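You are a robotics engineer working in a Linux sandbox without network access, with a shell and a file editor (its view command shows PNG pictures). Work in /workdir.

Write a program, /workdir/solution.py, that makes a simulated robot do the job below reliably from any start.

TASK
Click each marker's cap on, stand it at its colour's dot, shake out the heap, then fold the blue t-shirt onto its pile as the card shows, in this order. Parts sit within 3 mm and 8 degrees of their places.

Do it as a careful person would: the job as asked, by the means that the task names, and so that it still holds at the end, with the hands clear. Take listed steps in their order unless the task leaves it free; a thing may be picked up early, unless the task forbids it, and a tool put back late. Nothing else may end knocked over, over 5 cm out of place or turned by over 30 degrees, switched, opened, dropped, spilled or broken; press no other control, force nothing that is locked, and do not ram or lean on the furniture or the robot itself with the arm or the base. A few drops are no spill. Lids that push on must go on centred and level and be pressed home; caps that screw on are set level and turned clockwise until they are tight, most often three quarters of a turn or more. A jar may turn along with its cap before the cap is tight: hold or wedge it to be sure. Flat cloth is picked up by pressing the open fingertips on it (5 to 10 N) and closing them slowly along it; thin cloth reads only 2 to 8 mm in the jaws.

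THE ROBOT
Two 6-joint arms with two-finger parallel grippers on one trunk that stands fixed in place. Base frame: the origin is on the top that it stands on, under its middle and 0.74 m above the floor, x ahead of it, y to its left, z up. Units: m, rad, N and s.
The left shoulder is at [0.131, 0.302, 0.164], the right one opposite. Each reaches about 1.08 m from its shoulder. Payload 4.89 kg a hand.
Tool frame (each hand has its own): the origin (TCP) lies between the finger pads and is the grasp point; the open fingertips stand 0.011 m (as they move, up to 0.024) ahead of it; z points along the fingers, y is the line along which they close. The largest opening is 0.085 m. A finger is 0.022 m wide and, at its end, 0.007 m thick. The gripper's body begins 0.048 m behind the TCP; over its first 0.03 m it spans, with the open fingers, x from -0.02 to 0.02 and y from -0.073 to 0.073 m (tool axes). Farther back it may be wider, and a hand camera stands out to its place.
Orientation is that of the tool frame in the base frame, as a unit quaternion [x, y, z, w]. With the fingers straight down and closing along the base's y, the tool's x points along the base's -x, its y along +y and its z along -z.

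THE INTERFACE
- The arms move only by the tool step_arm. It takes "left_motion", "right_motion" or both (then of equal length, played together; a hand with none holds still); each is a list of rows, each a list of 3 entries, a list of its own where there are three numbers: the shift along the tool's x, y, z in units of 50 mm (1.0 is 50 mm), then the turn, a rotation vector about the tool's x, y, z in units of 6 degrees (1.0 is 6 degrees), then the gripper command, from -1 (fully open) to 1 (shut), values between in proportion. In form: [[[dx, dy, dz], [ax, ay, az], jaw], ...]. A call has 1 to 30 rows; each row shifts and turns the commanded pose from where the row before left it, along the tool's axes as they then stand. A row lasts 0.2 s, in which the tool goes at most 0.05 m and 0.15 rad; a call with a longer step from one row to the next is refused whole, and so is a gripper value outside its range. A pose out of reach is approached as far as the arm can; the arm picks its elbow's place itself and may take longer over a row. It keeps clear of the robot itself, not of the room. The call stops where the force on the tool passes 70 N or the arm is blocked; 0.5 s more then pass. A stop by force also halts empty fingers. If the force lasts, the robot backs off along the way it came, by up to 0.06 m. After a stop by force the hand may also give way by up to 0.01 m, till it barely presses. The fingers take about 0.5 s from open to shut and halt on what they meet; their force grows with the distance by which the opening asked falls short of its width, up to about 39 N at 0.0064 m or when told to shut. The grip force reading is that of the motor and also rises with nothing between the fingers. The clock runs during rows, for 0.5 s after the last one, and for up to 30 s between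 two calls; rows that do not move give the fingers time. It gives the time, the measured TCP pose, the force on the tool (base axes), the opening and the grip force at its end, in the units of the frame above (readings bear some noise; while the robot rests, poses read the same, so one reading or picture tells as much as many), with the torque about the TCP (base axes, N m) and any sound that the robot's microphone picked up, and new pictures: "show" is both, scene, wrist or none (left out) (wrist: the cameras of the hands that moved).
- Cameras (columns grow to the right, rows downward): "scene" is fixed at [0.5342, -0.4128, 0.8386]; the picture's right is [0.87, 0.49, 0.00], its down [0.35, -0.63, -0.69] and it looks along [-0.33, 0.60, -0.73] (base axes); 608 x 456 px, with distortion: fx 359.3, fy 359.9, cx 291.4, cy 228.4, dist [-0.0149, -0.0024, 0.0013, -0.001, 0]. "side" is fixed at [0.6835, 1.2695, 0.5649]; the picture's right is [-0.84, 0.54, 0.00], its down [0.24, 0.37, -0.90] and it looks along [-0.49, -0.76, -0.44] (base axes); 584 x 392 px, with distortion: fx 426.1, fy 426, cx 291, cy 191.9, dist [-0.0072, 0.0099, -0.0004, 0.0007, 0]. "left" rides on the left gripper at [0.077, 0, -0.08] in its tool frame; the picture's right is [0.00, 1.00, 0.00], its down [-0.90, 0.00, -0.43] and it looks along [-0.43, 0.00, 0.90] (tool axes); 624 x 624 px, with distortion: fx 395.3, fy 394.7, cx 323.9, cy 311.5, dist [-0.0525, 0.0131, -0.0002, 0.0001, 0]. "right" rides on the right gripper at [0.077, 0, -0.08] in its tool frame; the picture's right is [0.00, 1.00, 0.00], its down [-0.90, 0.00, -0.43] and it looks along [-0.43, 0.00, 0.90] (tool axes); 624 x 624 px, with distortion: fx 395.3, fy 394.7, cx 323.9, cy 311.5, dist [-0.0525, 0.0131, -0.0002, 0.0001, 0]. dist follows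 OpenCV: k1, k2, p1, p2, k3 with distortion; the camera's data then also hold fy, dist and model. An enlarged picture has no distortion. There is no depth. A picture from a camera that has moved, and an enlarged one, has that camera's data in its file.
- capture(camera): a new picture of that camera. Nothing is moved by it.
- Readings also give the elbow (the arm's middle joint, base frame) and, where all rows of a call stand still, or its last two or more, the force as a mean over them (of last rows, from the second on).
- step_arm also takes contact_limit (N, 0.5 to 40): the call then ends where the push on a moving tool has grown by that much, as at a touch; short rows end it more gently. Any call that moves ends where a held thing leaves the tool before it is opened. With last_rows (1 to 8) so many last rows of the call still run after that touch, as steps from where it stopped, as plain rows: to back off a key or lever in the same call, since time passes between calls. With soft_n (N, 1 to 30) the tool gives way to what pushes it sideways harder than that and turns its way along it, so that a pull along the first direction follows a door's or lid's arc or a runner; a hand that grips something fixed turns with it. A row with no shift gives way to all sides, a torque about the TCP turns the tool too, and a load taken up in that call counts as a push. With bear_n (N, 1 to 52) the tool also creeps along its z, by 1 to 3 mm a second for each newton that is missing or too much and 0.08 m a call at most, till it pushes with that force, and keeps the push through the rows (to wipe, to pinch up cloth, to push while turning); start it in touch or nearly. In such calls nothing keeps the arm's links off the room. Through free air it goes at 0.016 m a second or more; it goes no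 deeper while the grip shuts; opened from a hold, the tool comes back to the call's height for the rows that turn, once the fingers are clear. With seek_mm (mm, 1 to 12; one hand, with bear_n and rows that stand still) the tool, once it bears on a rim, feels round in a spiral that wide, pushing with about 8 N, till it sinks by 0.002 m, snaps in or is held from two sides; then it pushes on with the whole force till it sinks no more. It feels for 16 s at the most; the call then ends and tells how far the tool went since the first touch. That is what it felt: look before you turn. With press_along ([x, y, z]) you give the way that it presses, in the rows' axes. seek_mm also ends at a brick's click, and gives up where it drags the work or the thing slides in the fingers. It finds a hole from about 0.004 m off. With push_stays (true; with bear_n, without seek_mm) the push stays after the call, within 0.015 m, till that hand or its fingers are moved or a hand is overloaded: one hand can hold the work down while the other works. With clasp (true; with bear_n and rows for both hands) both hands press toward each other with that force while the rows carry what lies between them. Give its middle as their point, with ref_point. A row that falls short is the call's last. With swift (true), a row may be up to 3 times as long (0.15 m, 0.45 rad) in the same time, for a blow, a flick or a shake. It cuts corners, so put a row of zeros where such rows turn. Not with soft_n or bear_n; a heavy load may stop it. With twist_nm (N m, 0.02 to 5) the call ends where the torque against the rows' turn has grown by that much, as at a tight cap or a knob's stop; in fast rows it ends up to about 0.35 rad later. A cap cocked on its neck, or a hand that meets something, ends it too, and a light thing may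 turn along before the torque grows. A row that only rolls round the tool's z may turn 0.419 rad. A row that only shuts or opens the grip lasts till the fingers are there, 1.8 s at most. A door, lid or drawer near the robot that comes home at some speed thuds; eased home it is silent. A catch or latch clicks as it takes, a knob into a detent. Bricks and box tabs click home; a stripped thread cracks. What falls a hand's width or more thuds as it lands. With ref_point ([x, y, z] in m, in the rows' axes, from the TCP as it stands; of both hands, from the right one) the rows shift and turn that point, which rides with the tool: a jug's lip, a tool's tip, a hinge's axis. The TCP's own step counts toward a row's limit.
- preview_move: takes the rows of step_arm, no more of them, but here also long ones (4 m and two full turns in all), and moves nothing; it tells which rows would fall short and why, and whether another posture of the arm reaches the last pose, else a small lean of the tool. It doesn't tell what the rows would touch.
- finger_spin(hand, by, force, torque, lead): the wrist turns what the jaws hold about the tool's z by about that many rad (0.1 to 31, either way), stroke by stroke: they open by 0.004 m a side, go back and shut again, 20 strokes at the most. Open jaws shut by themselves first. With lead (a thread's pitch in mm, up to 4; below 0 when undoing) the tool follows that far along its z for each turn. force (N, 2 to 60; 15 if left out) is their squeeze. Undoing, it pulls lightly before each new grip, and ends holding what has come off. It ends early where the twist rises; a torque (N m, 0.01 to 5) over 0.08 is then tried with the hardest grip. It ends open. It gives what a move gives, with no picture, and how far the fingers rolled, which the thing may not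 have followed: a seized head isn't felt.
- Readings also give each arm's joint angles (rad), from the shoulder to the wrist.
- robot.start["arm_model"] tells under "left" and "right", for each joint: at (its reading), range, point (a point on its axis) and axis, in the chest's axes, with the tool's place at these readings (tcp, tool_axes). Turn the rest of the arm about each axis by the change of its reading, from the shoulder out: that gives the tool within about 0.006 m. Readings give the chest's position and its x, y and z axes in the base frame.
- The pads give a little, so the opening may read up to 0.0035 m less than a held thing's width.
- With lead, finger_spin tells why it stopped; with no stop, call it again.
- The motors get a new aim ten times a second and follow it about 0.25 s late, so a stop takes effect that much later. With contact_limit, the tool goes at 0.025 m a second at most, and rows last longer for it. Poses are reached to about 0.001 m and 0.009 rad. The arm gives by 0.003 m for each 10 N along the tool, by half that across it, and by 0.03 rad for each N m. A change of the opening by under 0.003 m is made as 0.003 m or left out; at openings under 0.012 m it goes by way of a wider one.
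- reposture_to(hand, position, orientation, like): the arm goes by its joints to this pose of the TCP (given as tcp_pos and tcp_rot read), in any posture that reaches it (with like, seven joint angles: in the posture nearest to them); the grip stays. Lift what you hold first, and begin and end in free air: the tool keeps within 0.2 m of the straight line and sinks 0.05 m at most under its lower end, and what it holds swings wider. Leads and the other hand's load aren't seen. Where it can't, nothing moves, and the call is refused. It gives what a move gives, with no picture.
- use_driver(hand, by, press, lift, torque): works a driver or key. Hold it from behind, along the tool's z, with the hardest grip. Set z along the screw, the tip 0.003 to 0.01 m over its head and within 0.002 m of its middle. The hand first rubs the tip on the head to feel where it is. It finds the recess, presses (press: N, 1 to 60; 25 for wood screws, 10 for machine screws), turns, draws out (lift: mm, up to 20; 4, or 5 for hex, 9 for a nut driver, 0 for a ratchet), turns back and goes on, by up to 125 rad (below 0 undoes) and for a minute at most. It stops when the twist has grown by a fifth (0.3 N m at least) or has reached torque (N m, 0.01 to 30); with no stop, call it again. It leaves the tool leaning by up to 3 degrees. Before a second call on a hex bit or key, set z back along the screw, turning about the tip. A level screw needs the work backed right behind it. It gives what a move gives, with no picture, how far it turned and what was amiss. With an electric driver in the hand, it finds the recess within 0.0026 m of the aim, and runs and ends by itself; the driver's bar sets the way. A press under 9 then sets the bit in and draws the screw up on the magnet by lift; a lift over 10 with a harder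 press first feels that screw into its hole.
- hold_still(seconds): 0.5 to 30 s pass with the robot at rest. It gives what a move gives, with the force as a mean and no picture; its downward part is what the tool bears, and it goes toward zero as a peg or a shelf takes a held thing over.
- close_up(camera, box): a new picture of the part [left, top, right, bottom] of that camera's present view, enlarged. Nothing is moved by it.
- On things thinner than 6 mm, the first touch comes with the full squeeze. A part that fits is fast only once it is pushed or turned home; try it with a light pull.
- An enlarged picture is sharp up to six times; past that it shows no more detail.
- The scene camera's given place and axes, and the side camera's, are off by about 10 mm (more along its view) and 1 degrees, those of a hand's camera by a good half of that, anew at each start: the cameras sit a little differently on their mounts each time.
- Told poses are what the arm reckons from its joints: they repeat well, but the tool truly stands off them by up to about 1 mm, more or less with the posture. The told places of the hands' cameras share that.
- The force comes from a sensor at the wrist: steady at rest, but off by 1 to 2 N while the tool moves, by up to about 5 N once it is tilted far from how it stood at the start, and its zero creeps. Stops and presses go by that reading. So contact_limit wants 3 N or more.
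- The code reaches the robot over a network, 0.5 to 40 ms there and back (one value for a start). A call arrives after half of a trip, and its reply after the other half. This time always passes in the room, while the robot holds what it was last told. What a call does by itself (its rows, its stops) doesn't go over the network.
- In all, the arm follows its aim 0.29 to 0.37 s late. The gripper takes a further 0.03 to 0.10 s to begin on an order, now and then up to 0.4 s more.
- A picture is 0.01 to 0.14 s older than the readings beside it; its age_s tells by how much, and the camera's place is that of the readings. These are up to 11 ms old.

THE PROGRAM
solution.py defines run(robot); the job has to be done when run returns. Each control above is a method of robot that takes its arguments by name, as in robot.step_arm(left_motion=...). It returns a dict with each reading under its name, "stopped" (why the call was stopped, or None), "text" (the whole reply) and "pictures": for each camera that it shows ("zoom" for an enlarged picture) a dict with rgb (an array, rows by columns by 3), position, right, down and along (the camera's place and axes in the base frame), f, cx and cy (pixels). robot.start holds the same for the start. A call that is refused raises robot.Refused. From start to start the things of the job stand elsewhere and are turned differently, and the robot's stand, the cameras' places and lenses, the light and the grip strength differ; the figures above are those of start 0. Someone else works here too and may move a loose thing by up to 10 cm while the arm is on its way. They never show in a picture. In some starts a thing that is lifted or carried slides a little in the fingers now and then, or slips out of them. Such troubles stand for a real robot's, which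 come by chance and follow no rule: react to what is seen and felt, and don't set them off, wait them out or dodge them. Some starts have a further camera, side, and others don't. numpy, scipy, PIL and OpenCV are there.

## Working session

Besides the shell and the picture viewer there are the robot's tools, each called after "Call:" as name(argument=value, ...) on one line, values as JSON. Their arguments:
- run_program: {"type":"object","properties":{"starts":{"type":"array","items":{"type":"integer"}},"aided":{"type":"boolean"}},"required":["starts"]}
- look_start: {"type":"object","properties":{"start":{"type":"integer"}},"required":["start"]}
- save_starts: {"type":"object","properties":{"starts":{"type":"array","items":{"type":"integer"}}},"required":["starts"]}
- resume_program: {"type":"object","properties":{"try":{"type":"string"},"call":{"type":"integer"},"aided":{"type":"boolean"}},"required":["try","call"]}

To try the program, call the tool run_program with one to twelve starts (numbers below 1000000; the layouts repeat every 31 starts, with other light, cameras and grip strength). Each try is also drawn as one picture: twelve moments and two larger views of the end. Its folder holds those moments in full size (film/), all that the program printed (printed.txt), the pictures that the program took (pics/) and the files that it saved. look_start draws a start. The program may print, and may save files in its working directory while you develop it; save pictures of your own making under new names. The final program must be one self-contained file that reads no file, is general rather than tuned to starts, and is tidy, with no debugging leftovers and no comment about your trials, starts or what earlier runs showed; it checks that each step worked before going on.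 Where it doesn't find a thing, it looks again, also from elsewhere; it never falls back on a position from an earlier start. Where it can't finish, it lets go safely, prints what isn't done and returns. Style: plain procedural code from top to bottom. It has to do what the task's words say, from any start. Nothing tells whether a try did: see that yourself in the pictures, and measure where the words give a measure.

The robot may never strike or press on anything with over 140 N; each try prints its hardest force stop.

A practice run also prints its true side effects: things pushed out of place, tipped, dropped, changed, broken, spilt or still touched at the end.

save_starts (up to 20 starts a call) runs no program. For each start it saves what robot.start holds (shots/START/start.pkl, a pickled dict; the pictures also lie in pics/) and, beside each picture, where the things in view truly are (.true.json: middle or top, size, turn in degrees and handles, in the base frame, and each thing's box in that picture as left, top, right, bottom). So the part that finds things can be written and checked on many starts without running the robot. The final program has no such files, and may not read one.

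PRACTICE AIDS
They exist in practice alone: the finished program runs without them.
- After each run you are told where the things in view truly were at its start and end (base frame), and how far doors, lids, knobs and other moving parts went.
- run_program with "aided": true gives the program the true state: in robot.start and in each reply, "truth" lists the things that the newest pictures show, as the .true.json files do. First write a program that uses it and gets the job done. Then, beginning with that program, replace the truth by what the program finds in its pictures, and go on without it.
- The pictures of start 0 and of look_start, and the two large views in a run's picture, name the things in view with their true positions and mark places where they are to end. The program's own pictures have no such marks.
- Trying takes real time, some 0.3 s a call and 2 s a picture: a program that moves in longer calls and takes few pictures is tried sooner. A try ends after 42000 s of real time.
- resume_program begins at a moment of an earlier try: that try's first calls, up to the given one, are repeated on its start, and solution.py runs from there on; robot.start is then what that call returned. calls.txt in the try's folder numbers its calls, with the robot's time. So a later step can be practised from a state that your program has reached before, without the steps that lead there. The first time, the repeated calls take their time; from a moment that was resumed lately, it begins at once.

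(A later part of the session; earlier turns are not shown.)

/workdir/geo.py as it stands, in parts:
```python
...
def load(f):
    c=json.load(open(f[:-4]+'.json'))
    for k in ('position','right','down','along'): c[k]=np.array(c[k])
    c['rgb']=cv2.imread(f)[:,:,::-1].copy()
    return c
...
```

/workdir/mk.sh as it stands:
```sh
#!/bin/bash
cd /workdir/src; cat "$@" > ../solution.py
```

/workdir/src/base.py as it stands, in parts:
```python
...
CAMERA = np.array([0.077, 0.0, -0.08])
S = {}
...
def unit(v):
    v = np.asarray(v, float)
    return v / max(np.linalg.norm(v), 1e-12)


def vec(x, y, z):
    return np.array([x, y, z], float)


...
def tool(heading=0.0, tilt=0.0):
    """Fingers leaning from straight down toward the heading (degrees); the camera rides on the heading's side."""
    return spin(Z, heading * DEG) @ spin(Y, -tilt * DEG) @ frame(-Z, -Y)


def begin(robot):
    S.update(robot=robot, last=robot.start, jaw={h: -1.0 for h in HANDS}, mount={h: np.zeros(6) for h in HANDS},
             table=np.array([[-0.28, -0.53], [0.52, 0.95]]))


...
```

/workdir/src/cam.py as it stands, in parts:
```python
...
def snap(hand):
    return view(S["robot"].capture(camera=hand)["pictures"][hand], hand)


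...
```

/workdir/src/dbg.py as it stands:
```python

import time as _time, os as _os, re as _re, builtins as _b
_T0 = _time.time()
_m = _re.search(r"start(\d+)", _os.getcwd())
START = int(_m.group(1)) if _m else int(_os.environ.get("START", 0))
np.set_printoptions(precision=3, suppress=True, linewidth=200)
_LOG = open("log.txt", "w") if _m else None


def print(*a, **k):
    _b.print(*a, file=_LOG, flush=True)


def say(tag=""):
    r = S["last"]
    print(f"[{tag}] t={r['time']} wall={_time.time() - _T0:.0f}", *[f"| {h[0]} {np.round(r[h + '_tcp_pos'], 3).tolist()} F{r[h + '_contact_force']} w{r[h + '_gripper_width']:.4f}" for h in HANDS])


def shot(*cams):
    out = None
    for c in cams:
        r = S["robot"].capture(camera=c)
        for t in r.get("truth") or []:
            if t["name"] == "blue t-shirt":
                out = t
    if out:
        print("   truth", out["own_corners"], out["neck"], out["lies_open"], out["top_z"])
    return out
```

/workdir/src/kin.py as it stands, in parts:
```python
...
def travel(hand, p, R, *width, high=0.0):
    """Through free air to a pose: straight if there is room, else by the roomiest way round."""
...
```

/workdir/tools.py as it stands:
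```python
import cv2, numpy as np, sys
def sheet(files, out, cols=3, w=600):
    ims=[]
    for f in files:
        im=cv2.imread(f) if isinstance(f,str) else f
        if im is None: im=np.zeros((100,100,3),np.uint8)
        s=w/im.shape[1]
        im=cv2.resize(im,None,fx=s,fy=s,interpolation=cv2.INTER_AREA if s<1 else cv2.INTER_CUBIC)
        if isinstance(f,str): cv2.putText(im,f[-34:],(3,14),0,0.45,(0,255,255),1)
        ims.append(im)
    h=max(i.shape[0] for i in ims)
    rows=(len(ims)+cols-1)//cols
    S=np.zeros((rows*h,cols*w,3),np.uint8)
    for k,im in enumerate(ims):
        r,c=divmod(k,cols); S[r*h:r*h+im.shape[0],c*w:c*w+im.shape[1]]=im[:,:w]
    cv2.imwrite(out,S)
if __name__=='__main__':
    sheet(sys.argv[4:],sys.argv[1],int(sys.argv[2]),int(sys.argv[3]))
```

```bash
cd /workdir; cat >> src/cam.py <<'EOF'


def aim(target, R, distance, across=0.0, up=0.0):
    """The tool pose from which its camera sees the target clear of the fingers."""
    return np.array(target, float) - R @ (CAMERA + distance * unit([up - 0.13, across, 1])), R
EOF
cat > src/y1.py <<'EOF'


def run(robot):
    begin(robot)
    T = {t["name"]: t for t in robot.start["truth"]}
    b = T.get("class board") or T["folded blue t-shirt"]
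    shift = np.round((np.array(T["red marker"]["centre"]) - [0.34, -0.121, 0.017]) / 0.05) * 0.05
    PARK = {"left": (vec(0.45, 0.5, 0.32), tool(180, 0)), "right": (vec(0.48, -0.3, 0.32), tool(180, 0))}
    travel("right", vec(0.40, -0.03, 0.40), tool(180, 22)); snap("right"); say()
    S["table"] = np.array([[-0.33, -0.63], [0.52, 0.80]]) + shift[:2]
    block = vec(0.154, 0.108, 0.049) + shift
    for hand, sign in (("right", 1), ("left", -1)):
        for heading, tilt, d, across, up in [(0, 5, 0.30, 0, 0), (0, 42, 0.22, 0.0, 0.15), (-65, 25, 0.2, 0.2, 0.1), (50, 20, 0.22, -0.2, 0.1)]:
            travel(hand, *aim(block, tool(180 + sign * heading, tilt), d, across, up)); snap(hand); say()
        for target, h, t in [(vec(0.17, -0.12, 0.02), 180, 10), (vec(0.17, -0.12, 0.02), 180 - 20 * sign, 35)]:
            travel(hand, *aim(target + shift, tool(h, t), 0.33)); snap(hand); say()
        travel(hand, *PARK[hand])
EOF
cat > fake.py <<'EOF'
import pickle, json, glob, numpy as np, math
from scipy.spatial.transform import Rotation as Rot
class Fake:
    """kinematic dry run"""
    class Refused(Exception): pass
    def __init__(s,n=0,G=None):
        s.start=pickle.load(open(f'shots/{n}/start.pkl','rb')); s.G=G
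        T={}
        for f in glob.glob(f'shots/{n}/pics/*.true.json'):
            for t in json.load(open(f))['things']: T[t['name']+str(t['centre'])]=t
        s.start['truth']=list(T.values())
        s.r=dict(s.start); s.n=0; s.hook=None
    def step_arm(s,left_motion=None,right_motion=None,swift=False,**kw):
        r=dict(s.r); s.n+=1; G=s.G
        M={h:m for h,m in (('left',left_motion),('right',right_motion)) if m}
        n=len(list(M.values())[0]); assert n<=30 and all(len(m)==n for m in M.values())
        P={h:np.array(r[h+'_tcp_pos'],float) for h in ('left','right')}; R={h:Rot.from_quat(r[h+'_tcp_rot']).as_matrix() for h in P}
        worst={}
        for k in range(n):
            for h in M:
                d,a,j=M[h][k]; m=3 if swift else 1
                assert np.linalg.norm(d)<=1.0001*m,(d,)
                assert np.linalg.norm(a)*math.radians(6)<=0.1501*m or (abs(a[0])+abs(a[1])<1e-6 and abs(a[2])*math.radians(6)<0.419),(a,)
                old=G['arm'](h,P[h],R[h])[0]
                P[h]=P[h]+R[h]@np.array(d)*0.05; R[h]=R[h]@Rot.from_rotvec(np.array(a)*math.radians(6)).as_matrix()
                if abs(G['arm'](h,P[h],R[h])[0]-old)>1: print('!! roll wrap',s.n,h,k)
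                r[h+'_gripper_width']=max(0.004,(1-j)/2*0.085)
            for h in M:
                o=G['OTHER'][h]
                for key,v in G['gaps'](h,P[h],R[h],(P[o],R[o])).items():
                    if v<worst.get((h,key),(0.008,))[0]: worst[(h,key)]=(round(float(v),3),k)
        for h in M:
            r[h+'_tcp_pos']=P[h].round(4).tolist(); r[h+'_tcp_rot']=Rot.from_matrix(R[h]).as_quat().tolist()
        if worst: print(f'!! call {s.n} ({n} rows) close',worst,{h:P[h].round(2).tolist() for h in M})
        r['time']=round(r['time']+0.2*n+0.5,1); r['stopped']=None; s.r=r
        return r
    def hold_still(s,seconds):
        s.r=dict(s.r); s.r['time']+=seconds; return s.r
    def capture(s,camera):
        return dict(pictures={camera:s.start["pictures"]["left"]},truth=s.start['truth'],stopped=None)
    def close_up(s,camera,box):
        return dict(pictures={'zoom':s.start['pictures'][camera]},stopped=None)
EOF
cat > dry.py <<'EOF'
import sys, os, numpy as np, traceback
from fake import Fake
np.set_printoptions(precision=3,suppress=True,linewidth=200)
for n in sys.argv[1:]:
    os.environ['START']=n
    G={}
    exec(open('solution.py').read(),G)
    f=Fake(int(n)%31,G)
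    print('!! start',n)
    try: G['run'](f)
    except Exception as e: print('!!',repr(e),traceback.format_exc().splitlines()[-5:-1])
    print('!! time',f.r['time'])
EOF
./mk.sh base.py kin.py cam.py dbg.py y1.py; python3 dry.py $(seq 0 30) | grep '!!' | tr '\n' ' ' | sed 's/!! start/\n/g'
python3 - <<'EOF'
import json,glob,numpy as np
for n in range(31):
    T={}
    for f in glob.glob(f'/workdir/shots/{n}/pics/*.true.json'):
        for t in json.load(open(f))['things']: T[t['name']]=t
    s=np.round((np.array(T["red marker"]["centre"]) - [0.34, -0.121, 0.017]) / 0.05) * 0.05
    print(n,s[:2],*[f"{k[0]}{T[k]['centre']} y{T[k]['yaw']:.0f} t{T[k]['tilt']}" for k in sorted(T) if 'cap' in k])
EOF
```

```text
 0 !! call 5 (18 rows) close {('right', 'other arm'): (-0.002, 17)} {'right': [0.19, 0.22, 0.15]} !! time 33.5 
 1 !! call 5 (18 rows) close {('right', 'other arm'): (-0.007, 17)} {'right': [0.19, 0.22, 0.15]} !! time 33.9 
 2 !! time 32.9 
 3 !! call 5 (18 rows) close {('right', 'other arm'): (0.008, 17)} {'right': [0.24, 0.27, 0.15]} !! time 32.3 
 4 !! call 2 (7 rows) close {('right', 'other arm'): (0.003, 6)} {'right': [0.21, 0.21, 0.26]} !! call 5 (23 rows) close {('right', 'other arm'): (-0.027, 22), ('right', 'mast'): (-0.013, 22)} {'right': [0.19, 0.32, 0.15]} !! call 6 (8 rows) close {('right', 'other arm'): (-0.014, 0)} {'right': [0.25, -0.02, 0.26]} !! time 34.1 
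 5 !! call 5 (18 rows) close {('right', 'other arm'): (-0.006, 17)} {'right': [0.19, 0.22, 0.15]} !! time 33.9 
 6 !! call 5 (18 rows) close {('right', 'other arm'): (-0.007, 17)} {'right': [0.19, 0.22, 0.15]} !! time 34.1 
 7 !! call 5 (18 rows) close {('right', 'other arm'): (-0.007, 17)} {'right': [0.19, 0.22, 0.15]} !! time 33.3 
 8 !! call 5 (15 rows) close {('right', 'other arm'): (-0.045, 14), ('right', 'mast'): (-0.013, 14)} {'right': [0.19, 0.32, 0.15]} !! call 6 (8 rows) close {('right', 'other arm'): (-0.021, 0)} {'right': [0.25, -0.02, 0.26]} !! time 33.3 
 9 !! call 2 (7 rows) close {('right', 'other arm'): (0.006, 6)} {'right': [0.21, 0.21, 0.26]} !! call 5 (23 rows) close {('right', 'other arm'): (-0.019, 22), ('right', 'mast'): (-0.013, 22)} {'right': [0.19, 0.32, 0.15]} !! call 6 (8 rows) close {('right', 'other arm'): (-0.011, 0)} {'right': [0.25, -0.02, 0.26]} !! time 33.7 
 10 !! call 2 (7 rows) close {('right', 'other arm'): (-0.008, 6)} {'right': [0.21, 0.21, 0.26]} !! call 3 (5 rows) close {('right', 'other arm'): (0.008, 0)} {'right': [0.31, 0.21, 0.1]} !! call 5 (15 rows) close {('right', 'other arm'): (-0.047, 13), ('right', 'mast'): (-0.013, 14)} {'right': [0.19, 0.32, 0.15]} !! call 6 (8 rows) close {('right', 'other arm'): (-0.024, 0)} {'right': [0.25, -0.02, 0.26]} !! time 32.9 
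 11 !! call 2 (7 rows) close {('right', 'other arm'): (0.002, 6)} {'right': [0.21, 0.21, 0.26]} !! call 5 (15 rows) close {('right', 'other arm'): (-0.041, 13), ('right', 'mast'): (-0.013, 14)} {'right': [0.19, 0.32, 0.15]} !! call 6 (8 rows) close {('right', 'other arm'): (-0.019, 0)} {'right': [0.25, -0.02, 0.26]} !! time 32.7 
 12 !! time 32.1 
 13 !! time 34.9 
 14 !! time 34.5 
 15 !! call 5 (18 rows) close {('right', 'other arm'): (-0.004, 17)} {'right': [0.19, 0.22, 0.15]} !! time 33.7 
 16 !! call 5 (18 rows) close {('right', 'other arm'): (-0.004, 17)} {'right': [0.19, 0.22, 0.15]} !! time 33.7 
 17 !! call 5 (18 rows) close {('right', 'other arm'): (-0.007, 17)} {'right': [0.19, 0.22, 0.15]} !! time 34.3 
 18 !! call 5 (18 rows) close {('right', 'other arm'): (-0.007, 17)} {'right': [0.19, 0.22, 0.15]} !! time 33.7 
 19 !! call 2 (7 rows) close {('right', 'other arm'): (0.003, 6)} {'right': [0.21, 0.21, 0.26]} !! call 5 (23 rows) close {('right', 'other arm'): (-0.02, 22), ('right', 'mast'): (-0.013, 22)} {'right': [0.19, 0.32, 0.15]} !! call 6 (8 rows) close {('right', 'other arm'): (-0.01, 0)} {'right': [0.25, -0.02, 0.26]} !! time 34.3 
 20 !! call 5 (18 rows) close {('right', 'other arm'): (-0.004, 17)} {'right': [0.19, 0.22, 0.15]} !! time 33.9 
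 21 !! time 34.5 
 22 !! call 5 (15 rows) close {('right', 'other arm'): (-0.046, 14), ('right', 'mast'): (-0.013, 14)} {'right': [0.19, 0.32, 0.15]} !! call 6 (8 rows) close {('right', 'other arm'): (-0.021, 0)} {'right': [0.25, -0.02, 0.26]} !! time 33.1 
 23 !! call 5 (15 rows) close {('right', 'other arm'): (-0.046, 14), ('right', 'mast'): (-0.013, 14)} {'right': [0.19, 0.32, 0.15]} !! call 6 (8 rows) close {('right', 'other arm'): (-0.022, 0)} {'right': [0.25, -0.02, 0.26]} !! time 32.9 
 24 !! time 32.7 
 25 !! time 34.5 
 26 !! call 2 (7 rows) close {('right', 'other arm'): (0.001, 6)} {'right': [0.21, 0.21, 0.26]} !! call 5 (15 rows) close {('right', 'other arm'): (-0.04, 13), ('right', 'mast'): (-0.013, 14)} {'right': [0.19, 0.32, 0.15]} !! call 6 (8 rows) close {('right', 'other arm'): (-0.019, 0)} {'right': [0.25, -0.02, 0.26]} !! time 32.5 
 27 !! call 2 (7 rows) close {('right', 'other arm'): (0.005, 6)} {'right': [0.21, 0.21, 0.26]} !! call 5 (23 rows) close {('right', 'other arm'): (-0.019, 22), ('right', 'mast'): (-0.013, 22)} {'right': [0.19, 0.32, 0.15]} !! call 6 (8 rows) close {('right', 'other arm'): (-0.008, 0)} {'right': [0.25, -0.02, 0.26]} !! time 33.9 
 28 !! call 5 (18 rows) close {('right', 'other arm'): (-0.007, 17)} {'right': [0.19, 0.22, 0.15]} !! time 33.7 
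 29 !! time 34.1 
 30 !! call 5 (18 rows) close {('right', 'other arm'): (-0.006, 17)} {'right': [0.19, 0.22, 0.15]} !! time 33.5 0 [0. 0.] g[0.25, -0.17, 0.019] y-82 t90 p[0.097, -0.161, 0.019] y22 t90 r[0.172, -0.002, 0.019] y171 t90 y[0.1, -0.115, 0.019] y-92 t90
1 [0. 0.] g[0.228, -0.165, 0.019] y161 t90 p[0.03, -0.103, 0.01] y-60 t90 r[0.175, -0.004, 0.018] y82 t90 y[0.137, -0.036, 0.018] y-166 t90
2 [0.05 0.05] g[0.289, -0.096, 0.019] y138 t90 p[0.189, -0.084, 0.019] y59 t90 r[0.225, 0.04, 0.019] y-49 t90 y[0.143, 0.018, 0.019] y164 t90
3 [0.05 0.05] g[0.26, -0.102, 0.03] y-90 t0 p[0.242, -0.14, 0.019] y-8 t90 r[0.29, -0.063, 0.019] y-131 t90 y[0.179, 0.037, 0.019] y109 t90
4 [0.  0.1] g[0.21, -0.052, 0.03] y-90 t0 p[0.109, -0.055, 0.019] y76 t90 r[0.179, -0.015, 0.019] y-179 t90 y[0.12, 0.053, 0.019] y173 t90
5 [0. 0.] g[0.235, -0.148, 0.019] y159 t90 p[0.121, -0.235, 0.01] y-63 t90 r[0.214, -0.112, 0.019] y-177 t90 y[0.1, -0.055, 0.019] y-49 t90
6 [0. 0.] g[0.187, -0.184, 0.019] y46 t90 p[0.15, -0.177, 0.019] y-161 t90 r[0.172, -0.115, 0.019] y69 t90 y[0.103, -0.028, 0.019] y-44 t90
7 [0. 0.] g[0.177, -0.137, 0.019] y-172 t90 p[0.119, -0.176, 0.019] y-58 t90 r[0.171, -0.009, 0.019] y131 t90 y[0.152, -0.053, 0.019] y152 t90
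8 [0.  0.1] g[0.231, -0.048, 0.019] y180 t90 p[0.062, -0.045, 0.01] y178 t90 r[0.195, -0.006, 0.019] y179 t90 y[0.107, 0.014, 0.019] y-2 t90
9 [0.  0.1] g[0.237, -0.048, 0.018] y147 t90 p[0.092, -0.055, 0.018] y51 t91 r[0.183, -0.016, 0.018] y-169 t90 y[0.026, 0.076, 0.01] y-1 t90
10 [0.  0.1] g[0.236, -0.082, 0.019] y177 t90 p[0.155, -0.065, 0.019] y-113 t90 r[0.18, -0.014, 0.019] y-38 t90 y[0.118, 0.01, 0.019] y107 t90
11 [0.  0.1] g[0.247, -0.061, 0.019] y97 t90 p[0.09, -0.077, 0.019] y57 t90 r[0.16, 0.089, 0.019] y120 t90 y[0.11, 0.078, 0.019] y-112 t90
12 [0.05 0.05] g[0.227, -0.075, 0.018] y155 t90 p[0.145, -0.116, 0.018] y120 t90 r[0.266, -0.06, 0.018] y140 t90 y[0.174, -0.004, 0.019] y165 t90
13 [ 0.  -0.1] g[0.239, -0.285, 0.019] y-7 t90 p[0.166, -0.249, 0.019] y-95 t90 r[0.249, -0.187, 0.019] y-38 t90 y[0.175, -0.146, 0.019] y115 t90
14 [ 0.  -0.1] g[0.192, -0.266, 0.019] y11 t90 p[0.176, -0.231, 0.019] y-56 t90 r[0.21, -0.182, 0.03] y-90 t0 y[0.149, -0.137, 0.019] y156 t90
15 [0. 0.] g[0.216, -0.193, 0.019] y85 t90 p[0.121, -0.236, 0.01] y-61 t90 r[0.228, -0.109, 0.018] y91 t90 y[0.054, -0.105, 0.009] y58 t90
16 [0. 0.] g[0.229, -0.127, 0.019] y28 t90 p[0.123, -0.235, 0.01] y-69 t90 r[0.179, -0.07, 0.019] y14 t90 y[0.14, -0.082, 0.03] y-90 t0
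17 [0. 0.] g[0.183, -0.189, 0.019] y156 t90 p[0.146, -0.174, 0.019] y-108 t90 r[0.236, -0.107, 0.019] y-94 t90 y[0.155, -0.046, 0.019] y10 t90
18 [0. 0.] g[0.228, -0.137, 0.019] y143 t90 p[0.028, -0.169, 0.01] y28 t90 r[0.21, -0.082, 0.03] y-90 t0 y[0.166, -0.029, 0.019] y-170 t90
19 [0.  0.1] g[0.213, -0.083, 0.019] y45 t90 p[0.132, -0.085, 0.018] y72 t90 r[0.187, 0.008, 0.018] y-179 t90 y[0.1, 0.012, 0.018] y61 t90
20 [0. 0.] g[0.23, -0.165, 0.019] y116 t90 p[0.164, -0.143, 0.019] y-104 t90 r[0.181, -0.095, 0.019] y-68 t90 y[0.156, -0.013, 0.019] y132 t90
21 [ 0.  -0.1] g[0.193, -0.274, 0.019] y59 t90 p[0.079, -0.29, 0.017] y-152 t115 r[0.192, -0.212, 0.019] y143 t90 y[0.101, -0.113, 0.019] y103 t90
22 [0.  0.1] g[0.21, -0.052, 0.03] y-90 t0 p[0.112, -0.061, 0.019] y93 t90 r[0.25, 0.001, 0.019] y178 t90 y[0.176, 0.099, 0.019] y95 t90
23 [0.  0.1] g[0.139, -0.09, 0.019] y165 t90 p[0.093, -0.131, 0.009] y-88 t90 r[0.206, -0.005, 0.019] y-121 t90 y[0.112, 0.04, 0.019] y-88 t90
24 [0.05 0.05] g[0.274, -0.128, 0.019] y134 t90 p[0.215, -0.117, 0.019] y-81 t90 r[0.279, -0.061, 0.019] y-53 t90 y[0.156, -0.058, 0.019] y-27 t90
25 [ 0.  -0.1] g[0.244, -0.24, 0.019] y-137 t90 p[0.155, -0.34, 0.009] y-123 t90 r[0.175, -0.143, 0.019] y-168 t90 y[0.111, -0.16, 0.019] y159 t90
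26 [0.  0.1] g[0.159, -0.062, 0.019] y-125 t90 p[0.107, -0.135, 0.01] y67 t90 r[0.173, 0.02, 0.019] y43 t90 y[0.095, 0.064, 0.019] y-55 t90
27 [0.  0.1] g[0.197, -0.048, 0.019] y110 t90 p[0.112, -0.056, 0.019] y-162 t90 r[0.161, 0.058, 0.019] y-4 t90 y[0.104, 0.095, 0.019] y78 t90
28 [0. 0.] g[0.163, -0.19, 0.019] y76 t90 p[0.078, -0.131, 0.016] y-174 t69 r[0.202, -0.114, 0.019] y61 t90 y[0.131, 0.001, 0.019] y107 t90
29 [ 0.   -0.05] g[0.245, -0.192, 0.019] y-134 t90 p[0.167, -0.244, 0.019] y10 t90 r[0.21, -0.132, 0.03] y-90 t0 y[0.147, -0.161, 0.019] y-10 t90
30 [0. 0.] g[0.228, -0.181, 0.019] y95 t90 p[0.19, -0.188, 0.019] y-13 t90 r[0.246, -0.086, 0.019] y171 t90 y[0.13, -0.084, 0.019] y-106 t90
```

```bash
cd /workdir; cat > src/y1.py <<'EOF'


def run(robot):
    begin(robot)
    T = {t["name"]: t for t in robot.start["truth"]}
    shift = np.round((np.array(T["red marker"]["centre"]) - [0.34, -0.121, 0.017]) / 0.05) * 0.05
    PARK = {"left": (vec(0.36, 0.72, 0.32), tool(180, 0)), "right": (vec(0.50, -0.25, 0.32), tool(180, 0))}
    travel("left", *PARK["left"])
    travel("right", vec(0.42, -0.03, 0.40), tool(180, 22)); snap("right"); say()
    S["table"] = np.array([[-0.33, -0.63], [0.52, 0.80]]) + shift[:2]
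    block = vec(0.154, 0.108, 0.049) + shift
    for hand, sign in (("right", 1), ("left", -1)):
        for heading, tilt, d, across, up in [(0, 12, 0.30, 0, 0), (0, 45, 0.22, 0.0, 0.15), (-55, 30, 0.2, 0.2, 0.1), (25, 30, 0.24, -0.25, 0.1)]:
            travel(hand, *aim(block, tool(180 + (heading if hand == "right" else -heading - 25), tilt), d, across, up)); snap(hand); say()
        for target, h, t in [(vec(0.17, -0.12, 0.02), 180, 15), (vec(0.17, -0.12, 0.02), 180 + 35 * sign, 35)][:2 if hand == "right" else 1]:
            travel(hand, *aim(target + shift, tool(h, t), 0.33)); snap(hand); say()
        travel(hand, *PARK[hand])
EOF
./mk.sh base.py kin.py cam.py dbg.py y1.py; python3 dry.py 0 2 8 13 29 | grep '!!' | tr '\n' ' ' | sed 's/!! start/\n/g'
```

```text
 0 !! time 32.5 
 2 !! time 31.7 
 8 !! call 6 (12 rows) close {('right', 'other arm'): (-0.015, 11)} {'right': [0.25, 0.32, 0.15]} !! call 7 (8 rows) close {('right', 'other arm'): (0.008, 0)} {'right': [0.27, -0.02, 0.25]} !! time 32.3 
 13 !! call 14 (7 rows) close {('left', 'other arm'): (-0.006, 6)} {'left': [0.27, -0.22, 0.25]} !! time 33.7 
 29 !! time 32.9 
```

```bash
cd /workdir; sed -i 's/(25, 30, 0.24, -0.25, 0.1)/(5, 28, 0.24, -0.3, 0.1)/; s/(vec(0.50, -0.25, 0.32)/(vec(0.50, -0.36, 0.32)/' src/y1.py; ./mk.sh base.py kin.py cam.py dbg.py y1.py; python3 dry.py 0 2 8 13 29 | grep '!!' | tr '\n' ' ' | sed 's/!! start/\n/g'
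```

```text
 0 !! time 31.3 
 2 !! time 30.1 
 8 !! call 9 (11 rows) close {('right', 'side wall'): (-0.004, 10)} {'right': [0.5, -0.36, 0.32]} !! time 30.7 
 13 !! time 31.5 
 29 !! time 30.9 
```

Call:
run_program(starts=[3,4,5,6,9,10,13,18,19,21,22,25], aided=true)

```text
start 3: the program ran to its end; ended at 33 s after 27 calls; force stops 0; side effects: none; picture: runs/008_start3/film.png
truly, at the start (base frame, m): red marker middle [0.39, -0.071, 0.017], turned 105.0 degrees; yellow marker middle [0.5, -0.071, 0.017], turned 105.0 degrees; green marker middle [0.335, -0.071, 0.017], turned 105.0 degrees; purple marker middle [0.445, -0.071, 0.017], turned 105.0 degrees; red marker cap middle [0.29, -0.063, 0.019], turned -131.0 degrees; yellow marker cap middle [0.179, 0.037, 0.019], turned 109.0 degrees; green marker cap middle [0.26, -0.102, 0.03], turned -90.0 degrees; purple marker cap middle [0.242, -0.14, 0.019], turned -8.0 degrees; blue t-shirt middle [0.071, 1.006, -0.005], its own corners (two of the hem, then the upper outer ends) [[0.058, 0.926, -0.038], [0.048, 1.004, -0.039], [0.171, 1.011, -0.039], [-0.008, 0.954, -0.037]], the middle of its top edge [0.133, 1.092, -0.038], 17% lying open; folded blue t-shirt middle [0.4, 0.131, 0.04], turned 91.0 degrees; folded blue t-shirt middle [0.392, 0.126, 0.019], turned 89.0 degrees; class board middle [0.335, 0.048, 0.011], turned 90.0 degrees; marker block middle [0.177, 0.158, 0.029], turned 90.0 degrees
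truly, at the end (base frame, m): red marker middle [0.39, -0.071, 0.017], turned 105.0 degrees; yellow marker middle [0.5, -0.071, 0.017], turned 105.0 degrees; green marker middle [0.335, -0.071, 0.017], turned 105.0 degrees; purple marker middle [0.445, -0.071, 0.017], turned 105.0 degrees; red marker cap middle [0.29, -0.063, 0.019], turned -131.0 degrees; yellow marker cap middle [0.179, 0.037, 0.019], turned 109.0 degrees; green marker cap middle [0.26, -0.102, 0.03], turned -90.0 degrees; purple marker cap middle [0.242, -0.14, 0.019], turned -8.0 degrees; blue t-shirt middle [0.071, 1.006, -0.005], its own corners (two of the hem, then the upper outer ends) [[0.058, 0.926, -0.038], [0.048, 1.004, -0.039], [0.171, 1.011, -0.039], [-0.008, 0.954, -0.037]], the middle of its top edge [0.133, 1.092, -0.038], 17% lying open

start 4: the program ran to its end; ended at 34 s after 27 calls; force stops 0; side effects: none; picture: runs/008_start4/film.png
truly, at the start (base frame, m): red marker middle [0.34, -0.021, 0.017], turned 105.0 degrees; yellow marker middle [0.45, -0.021, 0.017], turned 105.0 degrees; green marker middle [0.285, -0.021, 0.017], turned 105.0 degrees; purple marker middle [0.395, -0.021, 0.017], turned 105.0 degrees; red marker cap middle [0.179, -0.015, 0.019], turned -179.0 degrees; yellow marker cap middle [0.12, 0.053, 0.019], turned 173.0 degrees; green marker cap middle [0.21, -0.052, 0.03], turned -90.0 degrees; purple marker cap middle [0.109, -0.055, 0.019], turned 76.0 degrees; blue t-shirt middle [-0.03, 1.029, -0.005], its own corners (two of the hem, then the upper outer ends) [[-0.036, 0.948, -0.038], [-0.053, 1.025, -0.039], [0.069, 1.044, -0.039], [-0.104, 0.97, -0.037]], the middle of its top edge [0.024, 1.12, -0.038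], 17% lying open; folded blue t-shirt middle [0.35, 0.181, 0.04], turned 91.0 degrees; folded blue t-shirt middle [0.342, 0.176, 0.019], turned 89.0 degrees; class board middle [0.285, 0.098, 0.011], turned 90.0 degrees; marker block middle [0.127, 0.208, 0.029], turned 90.0 degrees
truly, at the end (base frame, m): red marker middle [0.34, -0.021, 0.017], turned 105.0 degrees; yellow marker middle [0.45, -0.021, 0.017], turned 105.0 degrees; green marker middle [0.285, -0.021, 0.017], turned 105.0 degrees; purple marker middle [0.395, -0.021, 0.017], turned 105.0 degrees; red marker cap middle [0.179, -0.015, 0.019], turned -179.0 degrees; yellow marker cap middle [0.12, 0.053, 0.019], turned 173.0 degrees; green marker cap middle [0.21, -0.052, 0.03], turned -90.0 degrees; purple marker cap middle [0.109, -0.055, 0.019], turned 76.0 degrees; blue t-shirt middle [-0.03, 1.029, -0.005], its own corners (two of the hem, then the upper outer ends) [[-0.036, 0.948, -0.038], [-0.053, 1.025, -0.039], [0.069, 1.044, -0.039], [-0.104, 0.97, -0.037]], the middle of its top edge [0.024, 1.12, -0.038], 17% lying open

start 5: the program ran to its end; ended at 34 s after 27 calls; force stops 0; side effects: none; picture: runs/008_start5/film.png
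truly, at the start (base frame, m): red marker middle [0.34, -0.121, 0.017], turned 104.0 degrees; yellow marker middle [0.45, -0.121, 0.017], turned 104.0 degrees; green marker middle [0.285, -0.121, 0.017], turned 104.0 degrees; purple marker middle [0.395, -0.121, 0.017], turned 104.0 degrees; red marker cap middle [0.214, -0.112, 0.019], turned -177.0 degrees; yellow marker cap middle [0.1, -0.055, 0.019], turned -49.0 degrees; green marker cap middle [0.235, -0.148, 0.019], turned 159.0 degrees; purple marker cap middle [0.121, -0.235, 0.01], turned -63.0 degrees; blue t-shirt middle [-0.022, 0.94, -0.005], its own corners (two of the hem, then the upper outer ends) [[-0.03, 0.86, -0.038], [-0.044, 0.937, -0.039], [0.078, 0.951, -0.039], [-0.098, 0.884, -0.037]], the middle of its top edge [0.036, 1.03, -0.038], 17% lying open; folded blue t-shirt middle [0.35, 0.081, 0.04], turned 91.0 degrees; folded blue t-shirt middle [0.342, 0.076, 0.019], turned 89.0 degrees; class board middle [0.285, -0.002, 0.011], turned 90.0 degrees; marker block middle [0.127, 0.108, 0.029], turned 90.0 degrees
truly, at the end (base frame, m): red marker middle [0.34, -0.121, 0.017], turned 104.0 degrees; yellow marker middle [0.45, -0.121, 0.017], turned 104.0 degrees; green marker middle [0.285, -0.121, 0.017], turned 104.0 degrees; purple marker middle [0.395, -0.121, 0.017], turned 104.0 degrees; red marker cap middle [0.214, -0.112, 0.019], turned -177.0 degrees; yellow marker cap middle [0.1, -0.055, 0.019], turned -49.0 degrees; green marker cap middle [0.235, -0.148, 0.019], turned 159.0 degrees; purple marker cap middle [0.121, -0.235, 0.01], turned -63.0 degrees; blue t-shirt middle [-0.022, 0.94, -0.005], its own corners (two of the hem, then the upper outer ends) [[-0.03,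 0.86, -0.038], [-0.044, 0.937, -0.039], [0.078, 0.951, -0.039], [-0.098, 0.884, -0.037]], the middle of its top edge [0.036, 1.03, -0.038], 17% lying open

start 6: the program ran to its end; ended at 34 s after 27 calls; force stops 0; side effects: none; picture: runs/008_start6/film.png
truly, at the start (base frame, m): red marker middle [0.34, -0.121, 0.017], turned 105.0 degrees; yellow marker middle [0.45, -0.121, 0.017], turned 105.0 degrees; green marker middle [0.285, -0.121, 0.017], turned 105.0 degrees; purple marker middle [0.395, -0.121, 0.017], turned 105.0 degrees; red marker cap middle [0.172, -0.115, 0.019], turned 69.0 degrees; yellow marker cap middle [0.103, -0.028, 0.019], turned -44.0 degrees; green marker cap middle [0.187, -0.184, 0.019], turned 46.0 degrees; purple marker cap middle [0.15, -0.177, 0.019], turned -161.0 degrees; blue t-shirt middle [0.004, 0.951, -0.005], its own corners (two of the hem, then the upper outer ends) [[0.007, 0.87, -0.038], [-0.018, 0.944, -0.039], [0.101, 0.976, -0.039], [-0.063, 0.884, -0.037]], the middle of its top edge [0.048, 1.048, -0.038], 18% lying open; folded blue t-shirt middle [0.35, 0.081, 0.04], turned 91.0 degrees; folded blue t-shirt middle [0.342, 0.076, 0.019], turned 89.0 degrees; class board middle [0.285, -0.002, 0.011], turned 90.0 degrees; marker block middle [0.127, 0.108, 0.029], turned 90.0 degrees
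truly, at the end (base frame, m): red marker middle [0.34, -0.121, 0.017], turned 105.0 degrees; yellow marker middle [0.45, -0.121, 0.017], turned 105.0 degrees; green marker middle [0.285, -0.121, 0.017], turned 105.0 degrees; purple marker middle [0.395, -0.121, 0.017], turned 105.0 degrees; red marker cap middle [0.172, -0.115, 0.019], turned 69.0 degrees; yellow marker cap middle [0.103, -0.028, 0.019], turned -44.0 degrees; green marker cap middle [0.187, -0.184, 0.019], turned 46.0 degrees; purple marker cap middle [0.15, -0.177, 0.019], turned -161.0 degrees; blue t-shirt middle [0.004, 0.951, -0.005], its own corners (two of the hem, then the upper outer ends) [[0.007, 0.87, -0.038], [-0.018, 0.944, -0.039], [0.101, 0.976, -0.039], [-0.063, 0.884, -0.037]], the middle of its top edge [0.048, 1.048, -0.038], 18% lying open

start 9: the program ran to its end; ended at 34 s after 27 calls; force stops 0; side effects: none; picture: runs/008_start9/film.png
truly, at the start (base frame, m): red marker middle [0.34, -0.021, 0.017], turned 104.0 degrees; yellow marker middle [0.45, -0.021, 0.017], turned 104.0 degrees; green marker middle [0.285, -0.021, 0.017], turned 104.0 degrees; purple marker middle [0.395, -0.021, 0.017], turned 104.0 degrees; red marker cap middle [0.183, -0.016, 0.018], turned -169.0 degrees; yellow marker cap middle [0.026, 0.076, 0.01], turned -1.0 degrees; green marker cap middle [0.237, -0.048, 0.018], turned 147.0 degrees; purple marker cap middle [0.092, -0.055, 0.018], turned 51.0 degrees; blue t-shirt middle [-0.003, 1.051, -0.005], its own corners (two of the hem, then the upper outer ends) [[-0.005, 0.971, -0.038], [-0.026, 1.046, -0.039], [0.095, 1.071, -0.039], [-0.074, 0.989, -0.037]], the middle of its top edge [0.046, 1.146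, -0.038], 17% lying open; folded blue t-shirt middle [0.35, 0.181, 0.04], turned 91.0 degrees; folded blue t-shirt middle [0.342, 0.176, 0.019], turned 89.0 degrees; class board middle [0.285, 0.098, 0.011], turned 90.0 degrees; marker block middle [0.127, 0.208, 0.029], turned 90.0 degrees
truly, at the end (base frame, m): red marker middle [0.34, -0.021, 0.017], turned 104.0 degrees; yellow marker middle [0.45, -0.021, 0.017], turned 104.0 degrees; green marker middle [0.285, -0.021, 0.017], turned 104.0 degrees; purple marker middle [0.395, -0.021, 0.017], turned 104.0 degrees; red marker cap middle [0.183, -0.016, 0.018], turned -169.0 degrees; yellow marker cap middle [0.026, 0.076, 0.01], turned -1.0 degrees; green marker cap middle [0.237, -0.048, 0.018], turned 147.0 degrees; purple marker cap middle [0.092, -0.055, 0.018], turned 51.0 degrees; blue t-shirt middle [-0.003, 1.051, -0.005], its own corners (two of the hem, then the upper outer ends) [[-0.005, 0.971, -0.038], [-0.026, 1.046, -0.039], [0.095, 1.071, -0.039], [-0.074, 0.989, -0.037]], the middle of its top edge [0.046, 1.146, -0.038], 17% lying open

start 10: the program ran to its end; ended at 34 s after 27 calls; force stops 0; side effects: none; picture: runs/008_start10/film.png
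truly, at the start (base frame, m): red marker middle [0.34, -0.021, 0.017], turned 105.0 degrees; yellow marker middle [0.45, -0.021, 0.017], turned 105.0 degrees; green marker middle [0.285, -0.021, 0.017], turned 105.0 degrees; purple marker middle [0.395, -0.021, 0.017], turned 105.0 degrees; red marker cap middle [0.18, -0.014, 0.019], turned -38.0 degrees; yellow marker cap middle [0.118, 0.01, 0.019], turned 107.0 degrees; green marker cap middle [0.236, -0.082, 0.019], turned 177.0 degrees; purple marker cap middle [0.155, -0.065, 0.019], turned -113.0 degrees; blue t-shirt middle [-0.029, 1.059, -0.005], its own corners (two of the hem, then the upper outer ends) [[-0.031, 0.978, -0.038], [-0.052, 1.053, -0.039], [0.069, 1.077, -0.039], [-0.101, 0.996, -0.037]], the middle of its top edge [0.021, 1.152, -0.038], 17% lying open; folded blue t-shirt middle [0.35, 0.181, 0.04], turned 91.0 degrees; folded blue t-shirt middle [0.342, 0.176, 0.019], turned 89.0 degrees; class board middle [0.285, 0.098, 0.011], turned 90.0 degrees; marker block middle [0.127, 0.208, 0.029], turned 90.0 degrees
truly, at the end (base frame, m): red marker middle [0.34, -0.021, 0.017], turned 105.0 degrees; yellow marker middle [0.45, -0.021, 0.017], turned 105.0 degrees; green marker middle [0.285, -0.021, 0.017], turned 105.0 degrees; purple marker middle [0.395, -0.021, 0.017], turned 105.0 degrees; red marker cap middle [0.18, -0.014, 0.019], turned -38.0 degrees; yellow marker cap middle [0.118, 0.01, 0.019], turned 107.0 degrees; green marker cap middle [0.236, -0.082, 0.019], turned 177.0 degrees; purple marker cap middle [0.155, -0.065, 0.019], turned -113.0 degrees; blue t-shirt middle [-0.029, 1.059, -0.005], its own corners (two of the hem, then the upper outer ends) [[-0.031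, 0.978, -0.038], [-0.052, 1.053, -0.039], [0.069, 1.077, -0.039], [-0.101, 0.996, -0.037]], the middle of its top edge [0.021, 1.152, -0.038], 17% lying open

start 13: the program ran to its end; ended at 35 s after 27 calls; force stops 0; side effects: none; picture: runs/008_start13/film.png
truly, at the start (base frame, m): red marker middle [0.34, -0.221, 0.017], turned 104.0 degrees; yellow marker middle [0.45, -0.221, 0.017], turned 104.0 degrees; green marker middle [0.285, -0.221, 0.017], turned 104.0 degrees; purple marker middle [0.395, -0.221, 0.017], turned 104.0 degrees; red marker cap middle [0.249, -0.187, 0.019], turned -38.0 degrees; yellow marker cap middle [0.175, -0.146, 0.019], turned 115.0 degrees; green marker cap middle [0.239, -0.285, 0.019], turned -7.0 degrees; purple marker cap middle [0.166, -0.249, 0.019], turned -95.0 degrees; blue t-shirt middle [0.022, 0.857, -0.005], its own corners (two of the hem, then the upper outer ends) [[0.016, 0.776, -0.038], [-0.001, 0.853, -0.039], [0.121, 0.872, -0.039], [-0.052, 0.798, -0.037]], the middle of its top edge [0.076, 0.948, -0.038], 17% lying open; folded blue t-shirt middle [0.35, -0.019, 0.04], turned 91.0 degrees; folded blue t-shirt middle [0.342, -0.024, 0.019], turned 89.0 degrees; class board middle [0.285, -0.102, 0.011], turned 90.0 degrees
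truly, at the end (base frame, m): red marker middle [0.34, -0.221, 0.017], turned 104.0 degrees; yellow marker middle [0.45, -0.221, 0.017], turned 104.0 degrees; green marker middle [0.285, -0.221, 0.017], turned 104.0 degrees; purple marker middle [0.395, -0.221, 0.017], turned 104.0 degrees; red marker cap middle [0.249, -0.187, 0.019], turned -38.0 degrees; yellow marker cap middle [0.175, -0.146, 0.019], turned 115.0 degrees; green marker cap middle [0.239, -0.285, 0.019], turned -7.0 degrees; purple marker cap middle [0.166, -0.249, 0.019], turned -95.0 degrees; blue t-shirt middle [0.022, 0.857, -0.005], its own corners (two of the hem, then the upper outer ends) [[0.016, 0.776, -0.038], [-0.001, 0.853, -0.039], [0.121, 0.872, -0.039], [-0.052, 0.798, -0.037]], the middle of its top edge [0.076, 0.948, -0.038], 17% lying open

start 18: the program ran to its end; ended at 35 s after 27 calls; force stops 0; side effects: none; picture: runs/008_start18/film.png
truly, at the start (base frame, m): red marker middle [0.34, -0.121, 0.017], turned 104.0 degrees; yellow marker middle [0.45, -0.121, 0.017], turned 104.0 degrees; green marker middle [0.285, -0.121, 0.017], turned 104.0 degrees; purple marker middle [0.395, -0.121, 0.017], turned 104.0 degrees; red marker cap middle [0.21, -0.082, 0.03], turned -90.0 degrees; yellow marker cap middle [0.166, -0.029, 0.019], turned -170.0 degrees; green marker cap middle [0.228, -0.137, 0.019], turned 143.0 degrees; purple marker cap middle [0.028, -0.169, 0.01], turned 28.0 degrees; blue t-shirt middle [0.014, 0.958, -0.005], its own corners (two of the hem, then the upper outer ends) [[0.008, 0.877, -0.038], [-0.009, 0.954, -0.039], [0.113, 0.973, -0.039], [-0.06, 0.899, -0.037]], the middle of its top edge [0.068, 1.049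, -0.038], 17% lying open; folded blue t-shirt middle [0.35, 0.081, 0.04], turned 91.0 degrees; folded blue t-shirt middle [0.342, 0.076, 0.019], turned 89.0 degrees; class board middle [0.285, -0.002, 0.011], turned 90.0 degrees; marker block middle [0.127, 0.108, 0.029], turned 90.0 degrees
truly, at the end (base frame, m): red marker middle [0.34, -0.121, 0.017], turned 104.0 degrees; yellow marker middle [0.45, -0.121, 0.017], turned 104.0 degrees; green marker middle [0.285, -0.121, 0.017], turned 104.0 degrees; purple marker middle [0.395, -0.121, 0.017], turned 104.0 degrees; red marker cap middle [0.21, -0.082, 0.03], turned -90.0 degrees; yellow marker cap middle [0.166, -0.029, 0.019], turned -170.0 degrees; green marker cap middle [0.228, -0.137, 0.019], turned 143.0 degrees; purple marker cap middle [0.028, -0.169, 0.01], turned 28.0 degrees; blue t-shirt middle [0.014, 0.958, -0.005], its own corners (two of the hem, then the upper outer ends) [[0.008, 0.877, -0.038], [-0.009, 0.954, -0.039], [0.113, 0.973, -0.039], [-0.06, 0.899, -0.037]], the middle of its top edge [0.068, 1.049, -0.038], 17% lying open

start 19: the program ran to its end; ended at 33 s after 27 calls; force stops 0; side effects: none; picture: runs/008_start19/film.png
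truly, at the start (base frame, m): red marker middle [0.34, -0.021, 0.017], turned 105.0 degrees; yellow marker middle [0.45, -0.021, 0.017], turned 105.0 degrees; green marker middle [0.285, -0.021, 0.017], turned 105.0 degrees; purple marker middle [0.395, -0.021, 0.017], turned 105.0 degrees; red marker cap middle [0.187, 0.008, 0.018], turned -179.0 degrees; yellow marker cap middle [0.1, 0.012, 0.018], turned 61.0 degrees; green marker cap middle [0.213, -0.083, 0.019], turned 45.0 degrees; purple marker cap middle [0.132, -0.085, 0.018], turned 72.0 degrees; blue t-shirt middle [0.072, 1.036, -0.005], its own corners (two of the hem, then the upper outer ends) [[0.07, 0.956, -0.038], [0.049, 1.031, -0.039], [0.17, 1.056, -0.039], [0.001, 0.973, -0.037]], the middle of its top edge [0.121, 1.131, -0.038], 17% lying open; folded blue t-shirt middle [0.35, 0.181, 0.04], turned 91.0 degrees; folded blue t-shirt middle [0.342, 0.176, 0.019], turned 89.0 degrees; class board middle [0.285, 0.098, 0.011], turned 90.0 degrees
truly, at the end (base frame, m): red marker middle [0.34, -0.021, 0.017], turned 105.0 degrees; yellow marker middle [0.45, -0.021, 0.017], turned 105.0 degrees; green marker middle [0.285, -0.021, 0.017], turned 105.0 degrees; purple marker middle [0.395, -0.021, 0.017], turned 105.0 degrees; red marker cap middle [0.187, 0.008, 0.018], turned -179.0 degrees; yellow marker cap middle [0.1, 0.012, 0.018], turned 61.0 degrees; green marker cap middle [0.213, -0.083, 0.019], turned 45.0 degrees; purple marker cap middle [0.132, -0.085, 0.018], turned 72.0 degrees; blue t-shirt middle [0.072, 1.036, -0.005], its own corners (two of the hem, then the upper outer ends) [[0.07, 0.956, -0.038], [0.049, 1.031, -0.039], [0.17, 1.056, -0.039], [0.001, 0.973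, -0.037]], the middle of its top edge [0.121, 1.131, -0.038], 17% lying open

start 21: the program ran to its end; ended at 36 s after 27 calls; force stops 0; side effects: none; picture: runs/008_start21/film.png
truly, at the start (base frame, m): red marker middle [0.34, -0.221, 0.017], turned 105.0 degrees; yellow marker middle [0.45, -0.221, 0.017], turned 105.0 degrees; green marker middle [0.285, -0.221, 0.017], turned 105.0 degrees; purple marker middle [0.395, -0.221, 0.017], turned 105.0 degrees; red marker cap middle [0.192, -0.212, 0.019], turned 143.0 degrees; yellow marker cap middle [0.101, -0.113, 0.019], turned 103.0 degrees; green marker cap middle [0.193, -0.274, 0.019], turned 59.0 degrees; purple marker cap middle [0.079, -0.29, 0.017], turned -152.0 degrees; blue t-shirt middle [0.068, 0.851, -0.005], its own corners (two of the hem, then the upper outer ends) [[0.064, 0.77, -0.038], [0.045, 0.846, -0.039], [0.166, 0.868, -0.039], [-0.005, 0.79, -0.037]], the middle of its top edge [0.119, 0.944, -0.038], 17% lying open; folded blue t-shirt middle [0.35, -0.019, 0.04], turned 91.0 degrees; folded blue t-shirt middle [0.342, -0.024, 0.019], turned 89.0 degrees; class board middle [0.285, -0.102, 0.011], turned 90.0 degrees; marker block middle [0.127, 0.008, 0.029], turned 90.0 degrees
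truly, at the end (base frame, m): red marker middle [0.34, -0.221, 0.017], turned 105.0 degrees; yellow marker middle [0.45, -0.221, 0.017], turned 105.0 degrees; green marker middle [0.285, -0.221, 0.017], turned 105.0 degrees; purple marker middle [0.395, -0.221, 0.017], turned 105.0 degrees; red marker cap middle [0.192, -0.212, 0.019], turned 143.0 degrees; yellow marker cap middle [0.101, -0.113, 0.019], turned 103.0 degrees; green marker cap middle [0.193, -0.274, 0.019], turned 59.0 degrees; purple marker cap middle [0.079, -0.29, 0.017], turned -152.0 degrees; blue t-shirt middle [0.068, 0.851, -0.005], its own corners (two of the hem, then the upper outer ends) [[0.064, 0.77, -0.038], [0.045, 0.846, -0.039], [0.166, 0.868, -0.039], [-0.005, 0.79, -0.037]], the middle of its top edge [0.119, 0.944, -0.038], 17% lying open

start 22: the program ran to its end; ended at 34 s after 27 calls; force stops 0; side effects: none; picture: runs/008_start22/film.png
truly, at the start (base frame, m): red marker middle [0.34, -0.021, 0.017], turned 105.0 degrees; yellow marker middle [0.45, -0.021, 0.017], turned 105.0 degrees; green marker middle [0.285, -0.021, 0.017], turned 105.0 degrees; purple marker middle [0.395, -0.021, 0.017], turned 105.0 degrees; red marker cap middle [0.25, 0.001, 0.019], turned 178.0 degrees; yellow marker cap middle [0.176, 0.099, 0.019], turned 95.0 degrees; green marker cap middle [0.21, -0.052, 0.03], turned -90.0 degrees; purple marker cap middle [0.112, -0.061, 0.019], turned 93.0 degrees; blue t-shirt middle [0.002, 1.05, -0.005], its own corners (two of the hem, then the upper outer ends) [[-0.014, 0.971, -0.038], [-0.021, 1.049, -0.039], [0.103, 1.051, -0.039], [-0.079, 1.001, -0.037]], the middle of its top edge [0.068, 1.134, -0.038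], 17% lying open; folded blue t-shirt middle [0.35, 0.181, 0.04], turned 91.0 degrees; folded blue t-shirt middle [0.342, 0.176, 0.019], turned 89.0 degrees; class board middle [0.285, 0.098, 0.011], turned 90.0 degrees
truly, at the end (base frame, m): red marker middle [0.34, -0.021, 0.017], turned 105.0 degrees; yellow marker middle [0.45, -0.021, 0.017], turned 105.0 degrees; green marker middle [0.285, -0.021, 0.017], turned 105.0 degrees; purple marker middle [0.395, -0.021, 0.017], turned 105.0 degrees; red marker cap middle [0.25, 0.001, 0.019], turned 178.0 degrees; yellow marker cap middle [0.176, 0.099, 0.019], turned 95.0 degrees; green marker cap middle [0.21, -0.052, 0.03], turned -90.0 degrees; purple marker cap middle [0.112, -0.061, 0.019], turned 93.0 degrees; blue t-shirt middle [0.002, 1.05, -0.005], its own corners (two of the hem, then the upper outer ends) [[-0.014, 0.971, -0.038], [-0.021, 1.049, -0.039], [0.103, 1.051, -0.039], [-0.079, 1.001, -0.037]], the middle of its top edge [0.068, 1.134, -0.038], 17% lying open

start 25: the program ran to its end; ended at 36 s after 27 calls; force stops 0; side effects: none; picture: runs/008_start25/film.png
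truly, at the start (base frame, m): red marker middle [0.34, -0.221, 0.017], turned 104.0 degrees; yellow marker middle [0.45, -0.221, 0.017], turned 104.0 degrees; green marker middle [0.285, -0.221, 0.017], turned 104.0 degrees; purple marker middle [0.395, -0.221, 0.017], turned 104.0 degrees; red marker cap middle [0.175, -0.143, 0.019], turned -168.0 degrees; yellow marker cap middle [0.111, -0.16, 0.019], turned 159.0 degrees; green marker cap middle [0.244, -0.24, 0.019], turned -137.0 degrees; purple marker cap middle [0.155, -0.34, 0.009], turned -123.0 degrees; blue t-shirt middle [0.058, 0.838, -0.005], its own corners (two of the hem, then the upper outer ends) [[0.047, 0.758, -0.038], [0.035, 0.835, -0.039], [0.157, 0.846, -0.039], [-0.02, 0.783, -0.037]], the middle of its top edge [0.117, 0.925, -0.038], 18% lying open; folded blue t-shirt middle [0.35, -0.019, 0.04], turned 91.0 degrees; folded blue t-shirt middle [0.342, -0.024, 0.019], turned 89.0 degrees; class board middle [0.285, -0.102, 0.011], turned 90.0 degrees; marker block middle [0.127, 0.008, 0.029], turned 90.0 degrees
truly, at the end (base frame, m): red marker middle [0.34, -0.221, 0.017], turned 104.0 degrees; yellow marker middle [0.45, -0.221, 0.017], turned 104.0 degrees; green marker middle [0.285, -0.221, 0.017], turned 104.0 degrees; purple marker middle [0.395, -0.221, 0.017], turned 104.0 degrees; red marker cap middle [0.175, -0.143, 0.019], turned -168.0 degrees; yellow marker cap middle [0.111, -0.16, 0.019], turned 159.0 degrees; green marker cap middle [0.244, -0.24, 0.019], turned -137.0 degrees; purple marker cap middle [0.155, -0.34, 0.009], turned -123.0 degrees; blue t-shirt middle [0.058, 0.838, -0.005], its own corners (two of the hem, then the upper outer ends) [[0.047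, 0.758, -0.038], [0.035, 0.835, -0.039], [0.157, 0.846, -0.039], [-0.02, 0.783, -0.037]], the middle of its top edge [0.117, 0.925, -0.038], 18% lying open
```

```bash
cd /workdir; tail -qn1 runs/008_start*/log.txt | cut -c1-30; ls runs/008_start21/pics/*.png | tr '\n' ' '; python3 tools.py tmp/a.png 4 450 $(ls runs/008_start21/pics/*.png | grep -v /000_)
```

```text
[] t=30.1 wall=32 | l [0.267, 
[] t=30.6 wall=31 | l [0.268, 
[] t=30.4 wall=28 | l [0.267, 
[] t=29.4 wall=27 | l [0.268, 
[] t=31.1 wall=31 | l [0.268, 
[] t=29.9 wall=29 | l [0.266, 
[] t=31.6 wall=36 | l [0.268, 
[] t=29.0 wall=30 | l [0.316, 
[] t=30.4 wall=29 | l [0.266, 
[] t=30.2 wall=29 | l [0.267, 
[] t=29.8 wall=27 | l [0.267, 
[] t=30.3 wall=32 | l [0.267, 
runs/008_start21/pics/000_left.png runs/008_start21/pics/000_right.png runs/008_start21/pics/000_scene.png runs/008_start21/pics/000_side.png runs/008_start21/pics/003_right.png runs/008_start21/pics/006_right.png runs/008_start21/pics/008_right.png runs/008_start21/pics/010_right.png runs/008_start21/pics/013_right.png runs/008_start21/pics/015_right.png runs/008_start21/pics/017_right.png runs/008_start21/pics/021_left.png runs/008_start21/pics/024_left.png runs/008_start21/pics/026_left.png runs/008_start21/pics/028_left.png runs/008_start21/pics/031_left.png 
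```

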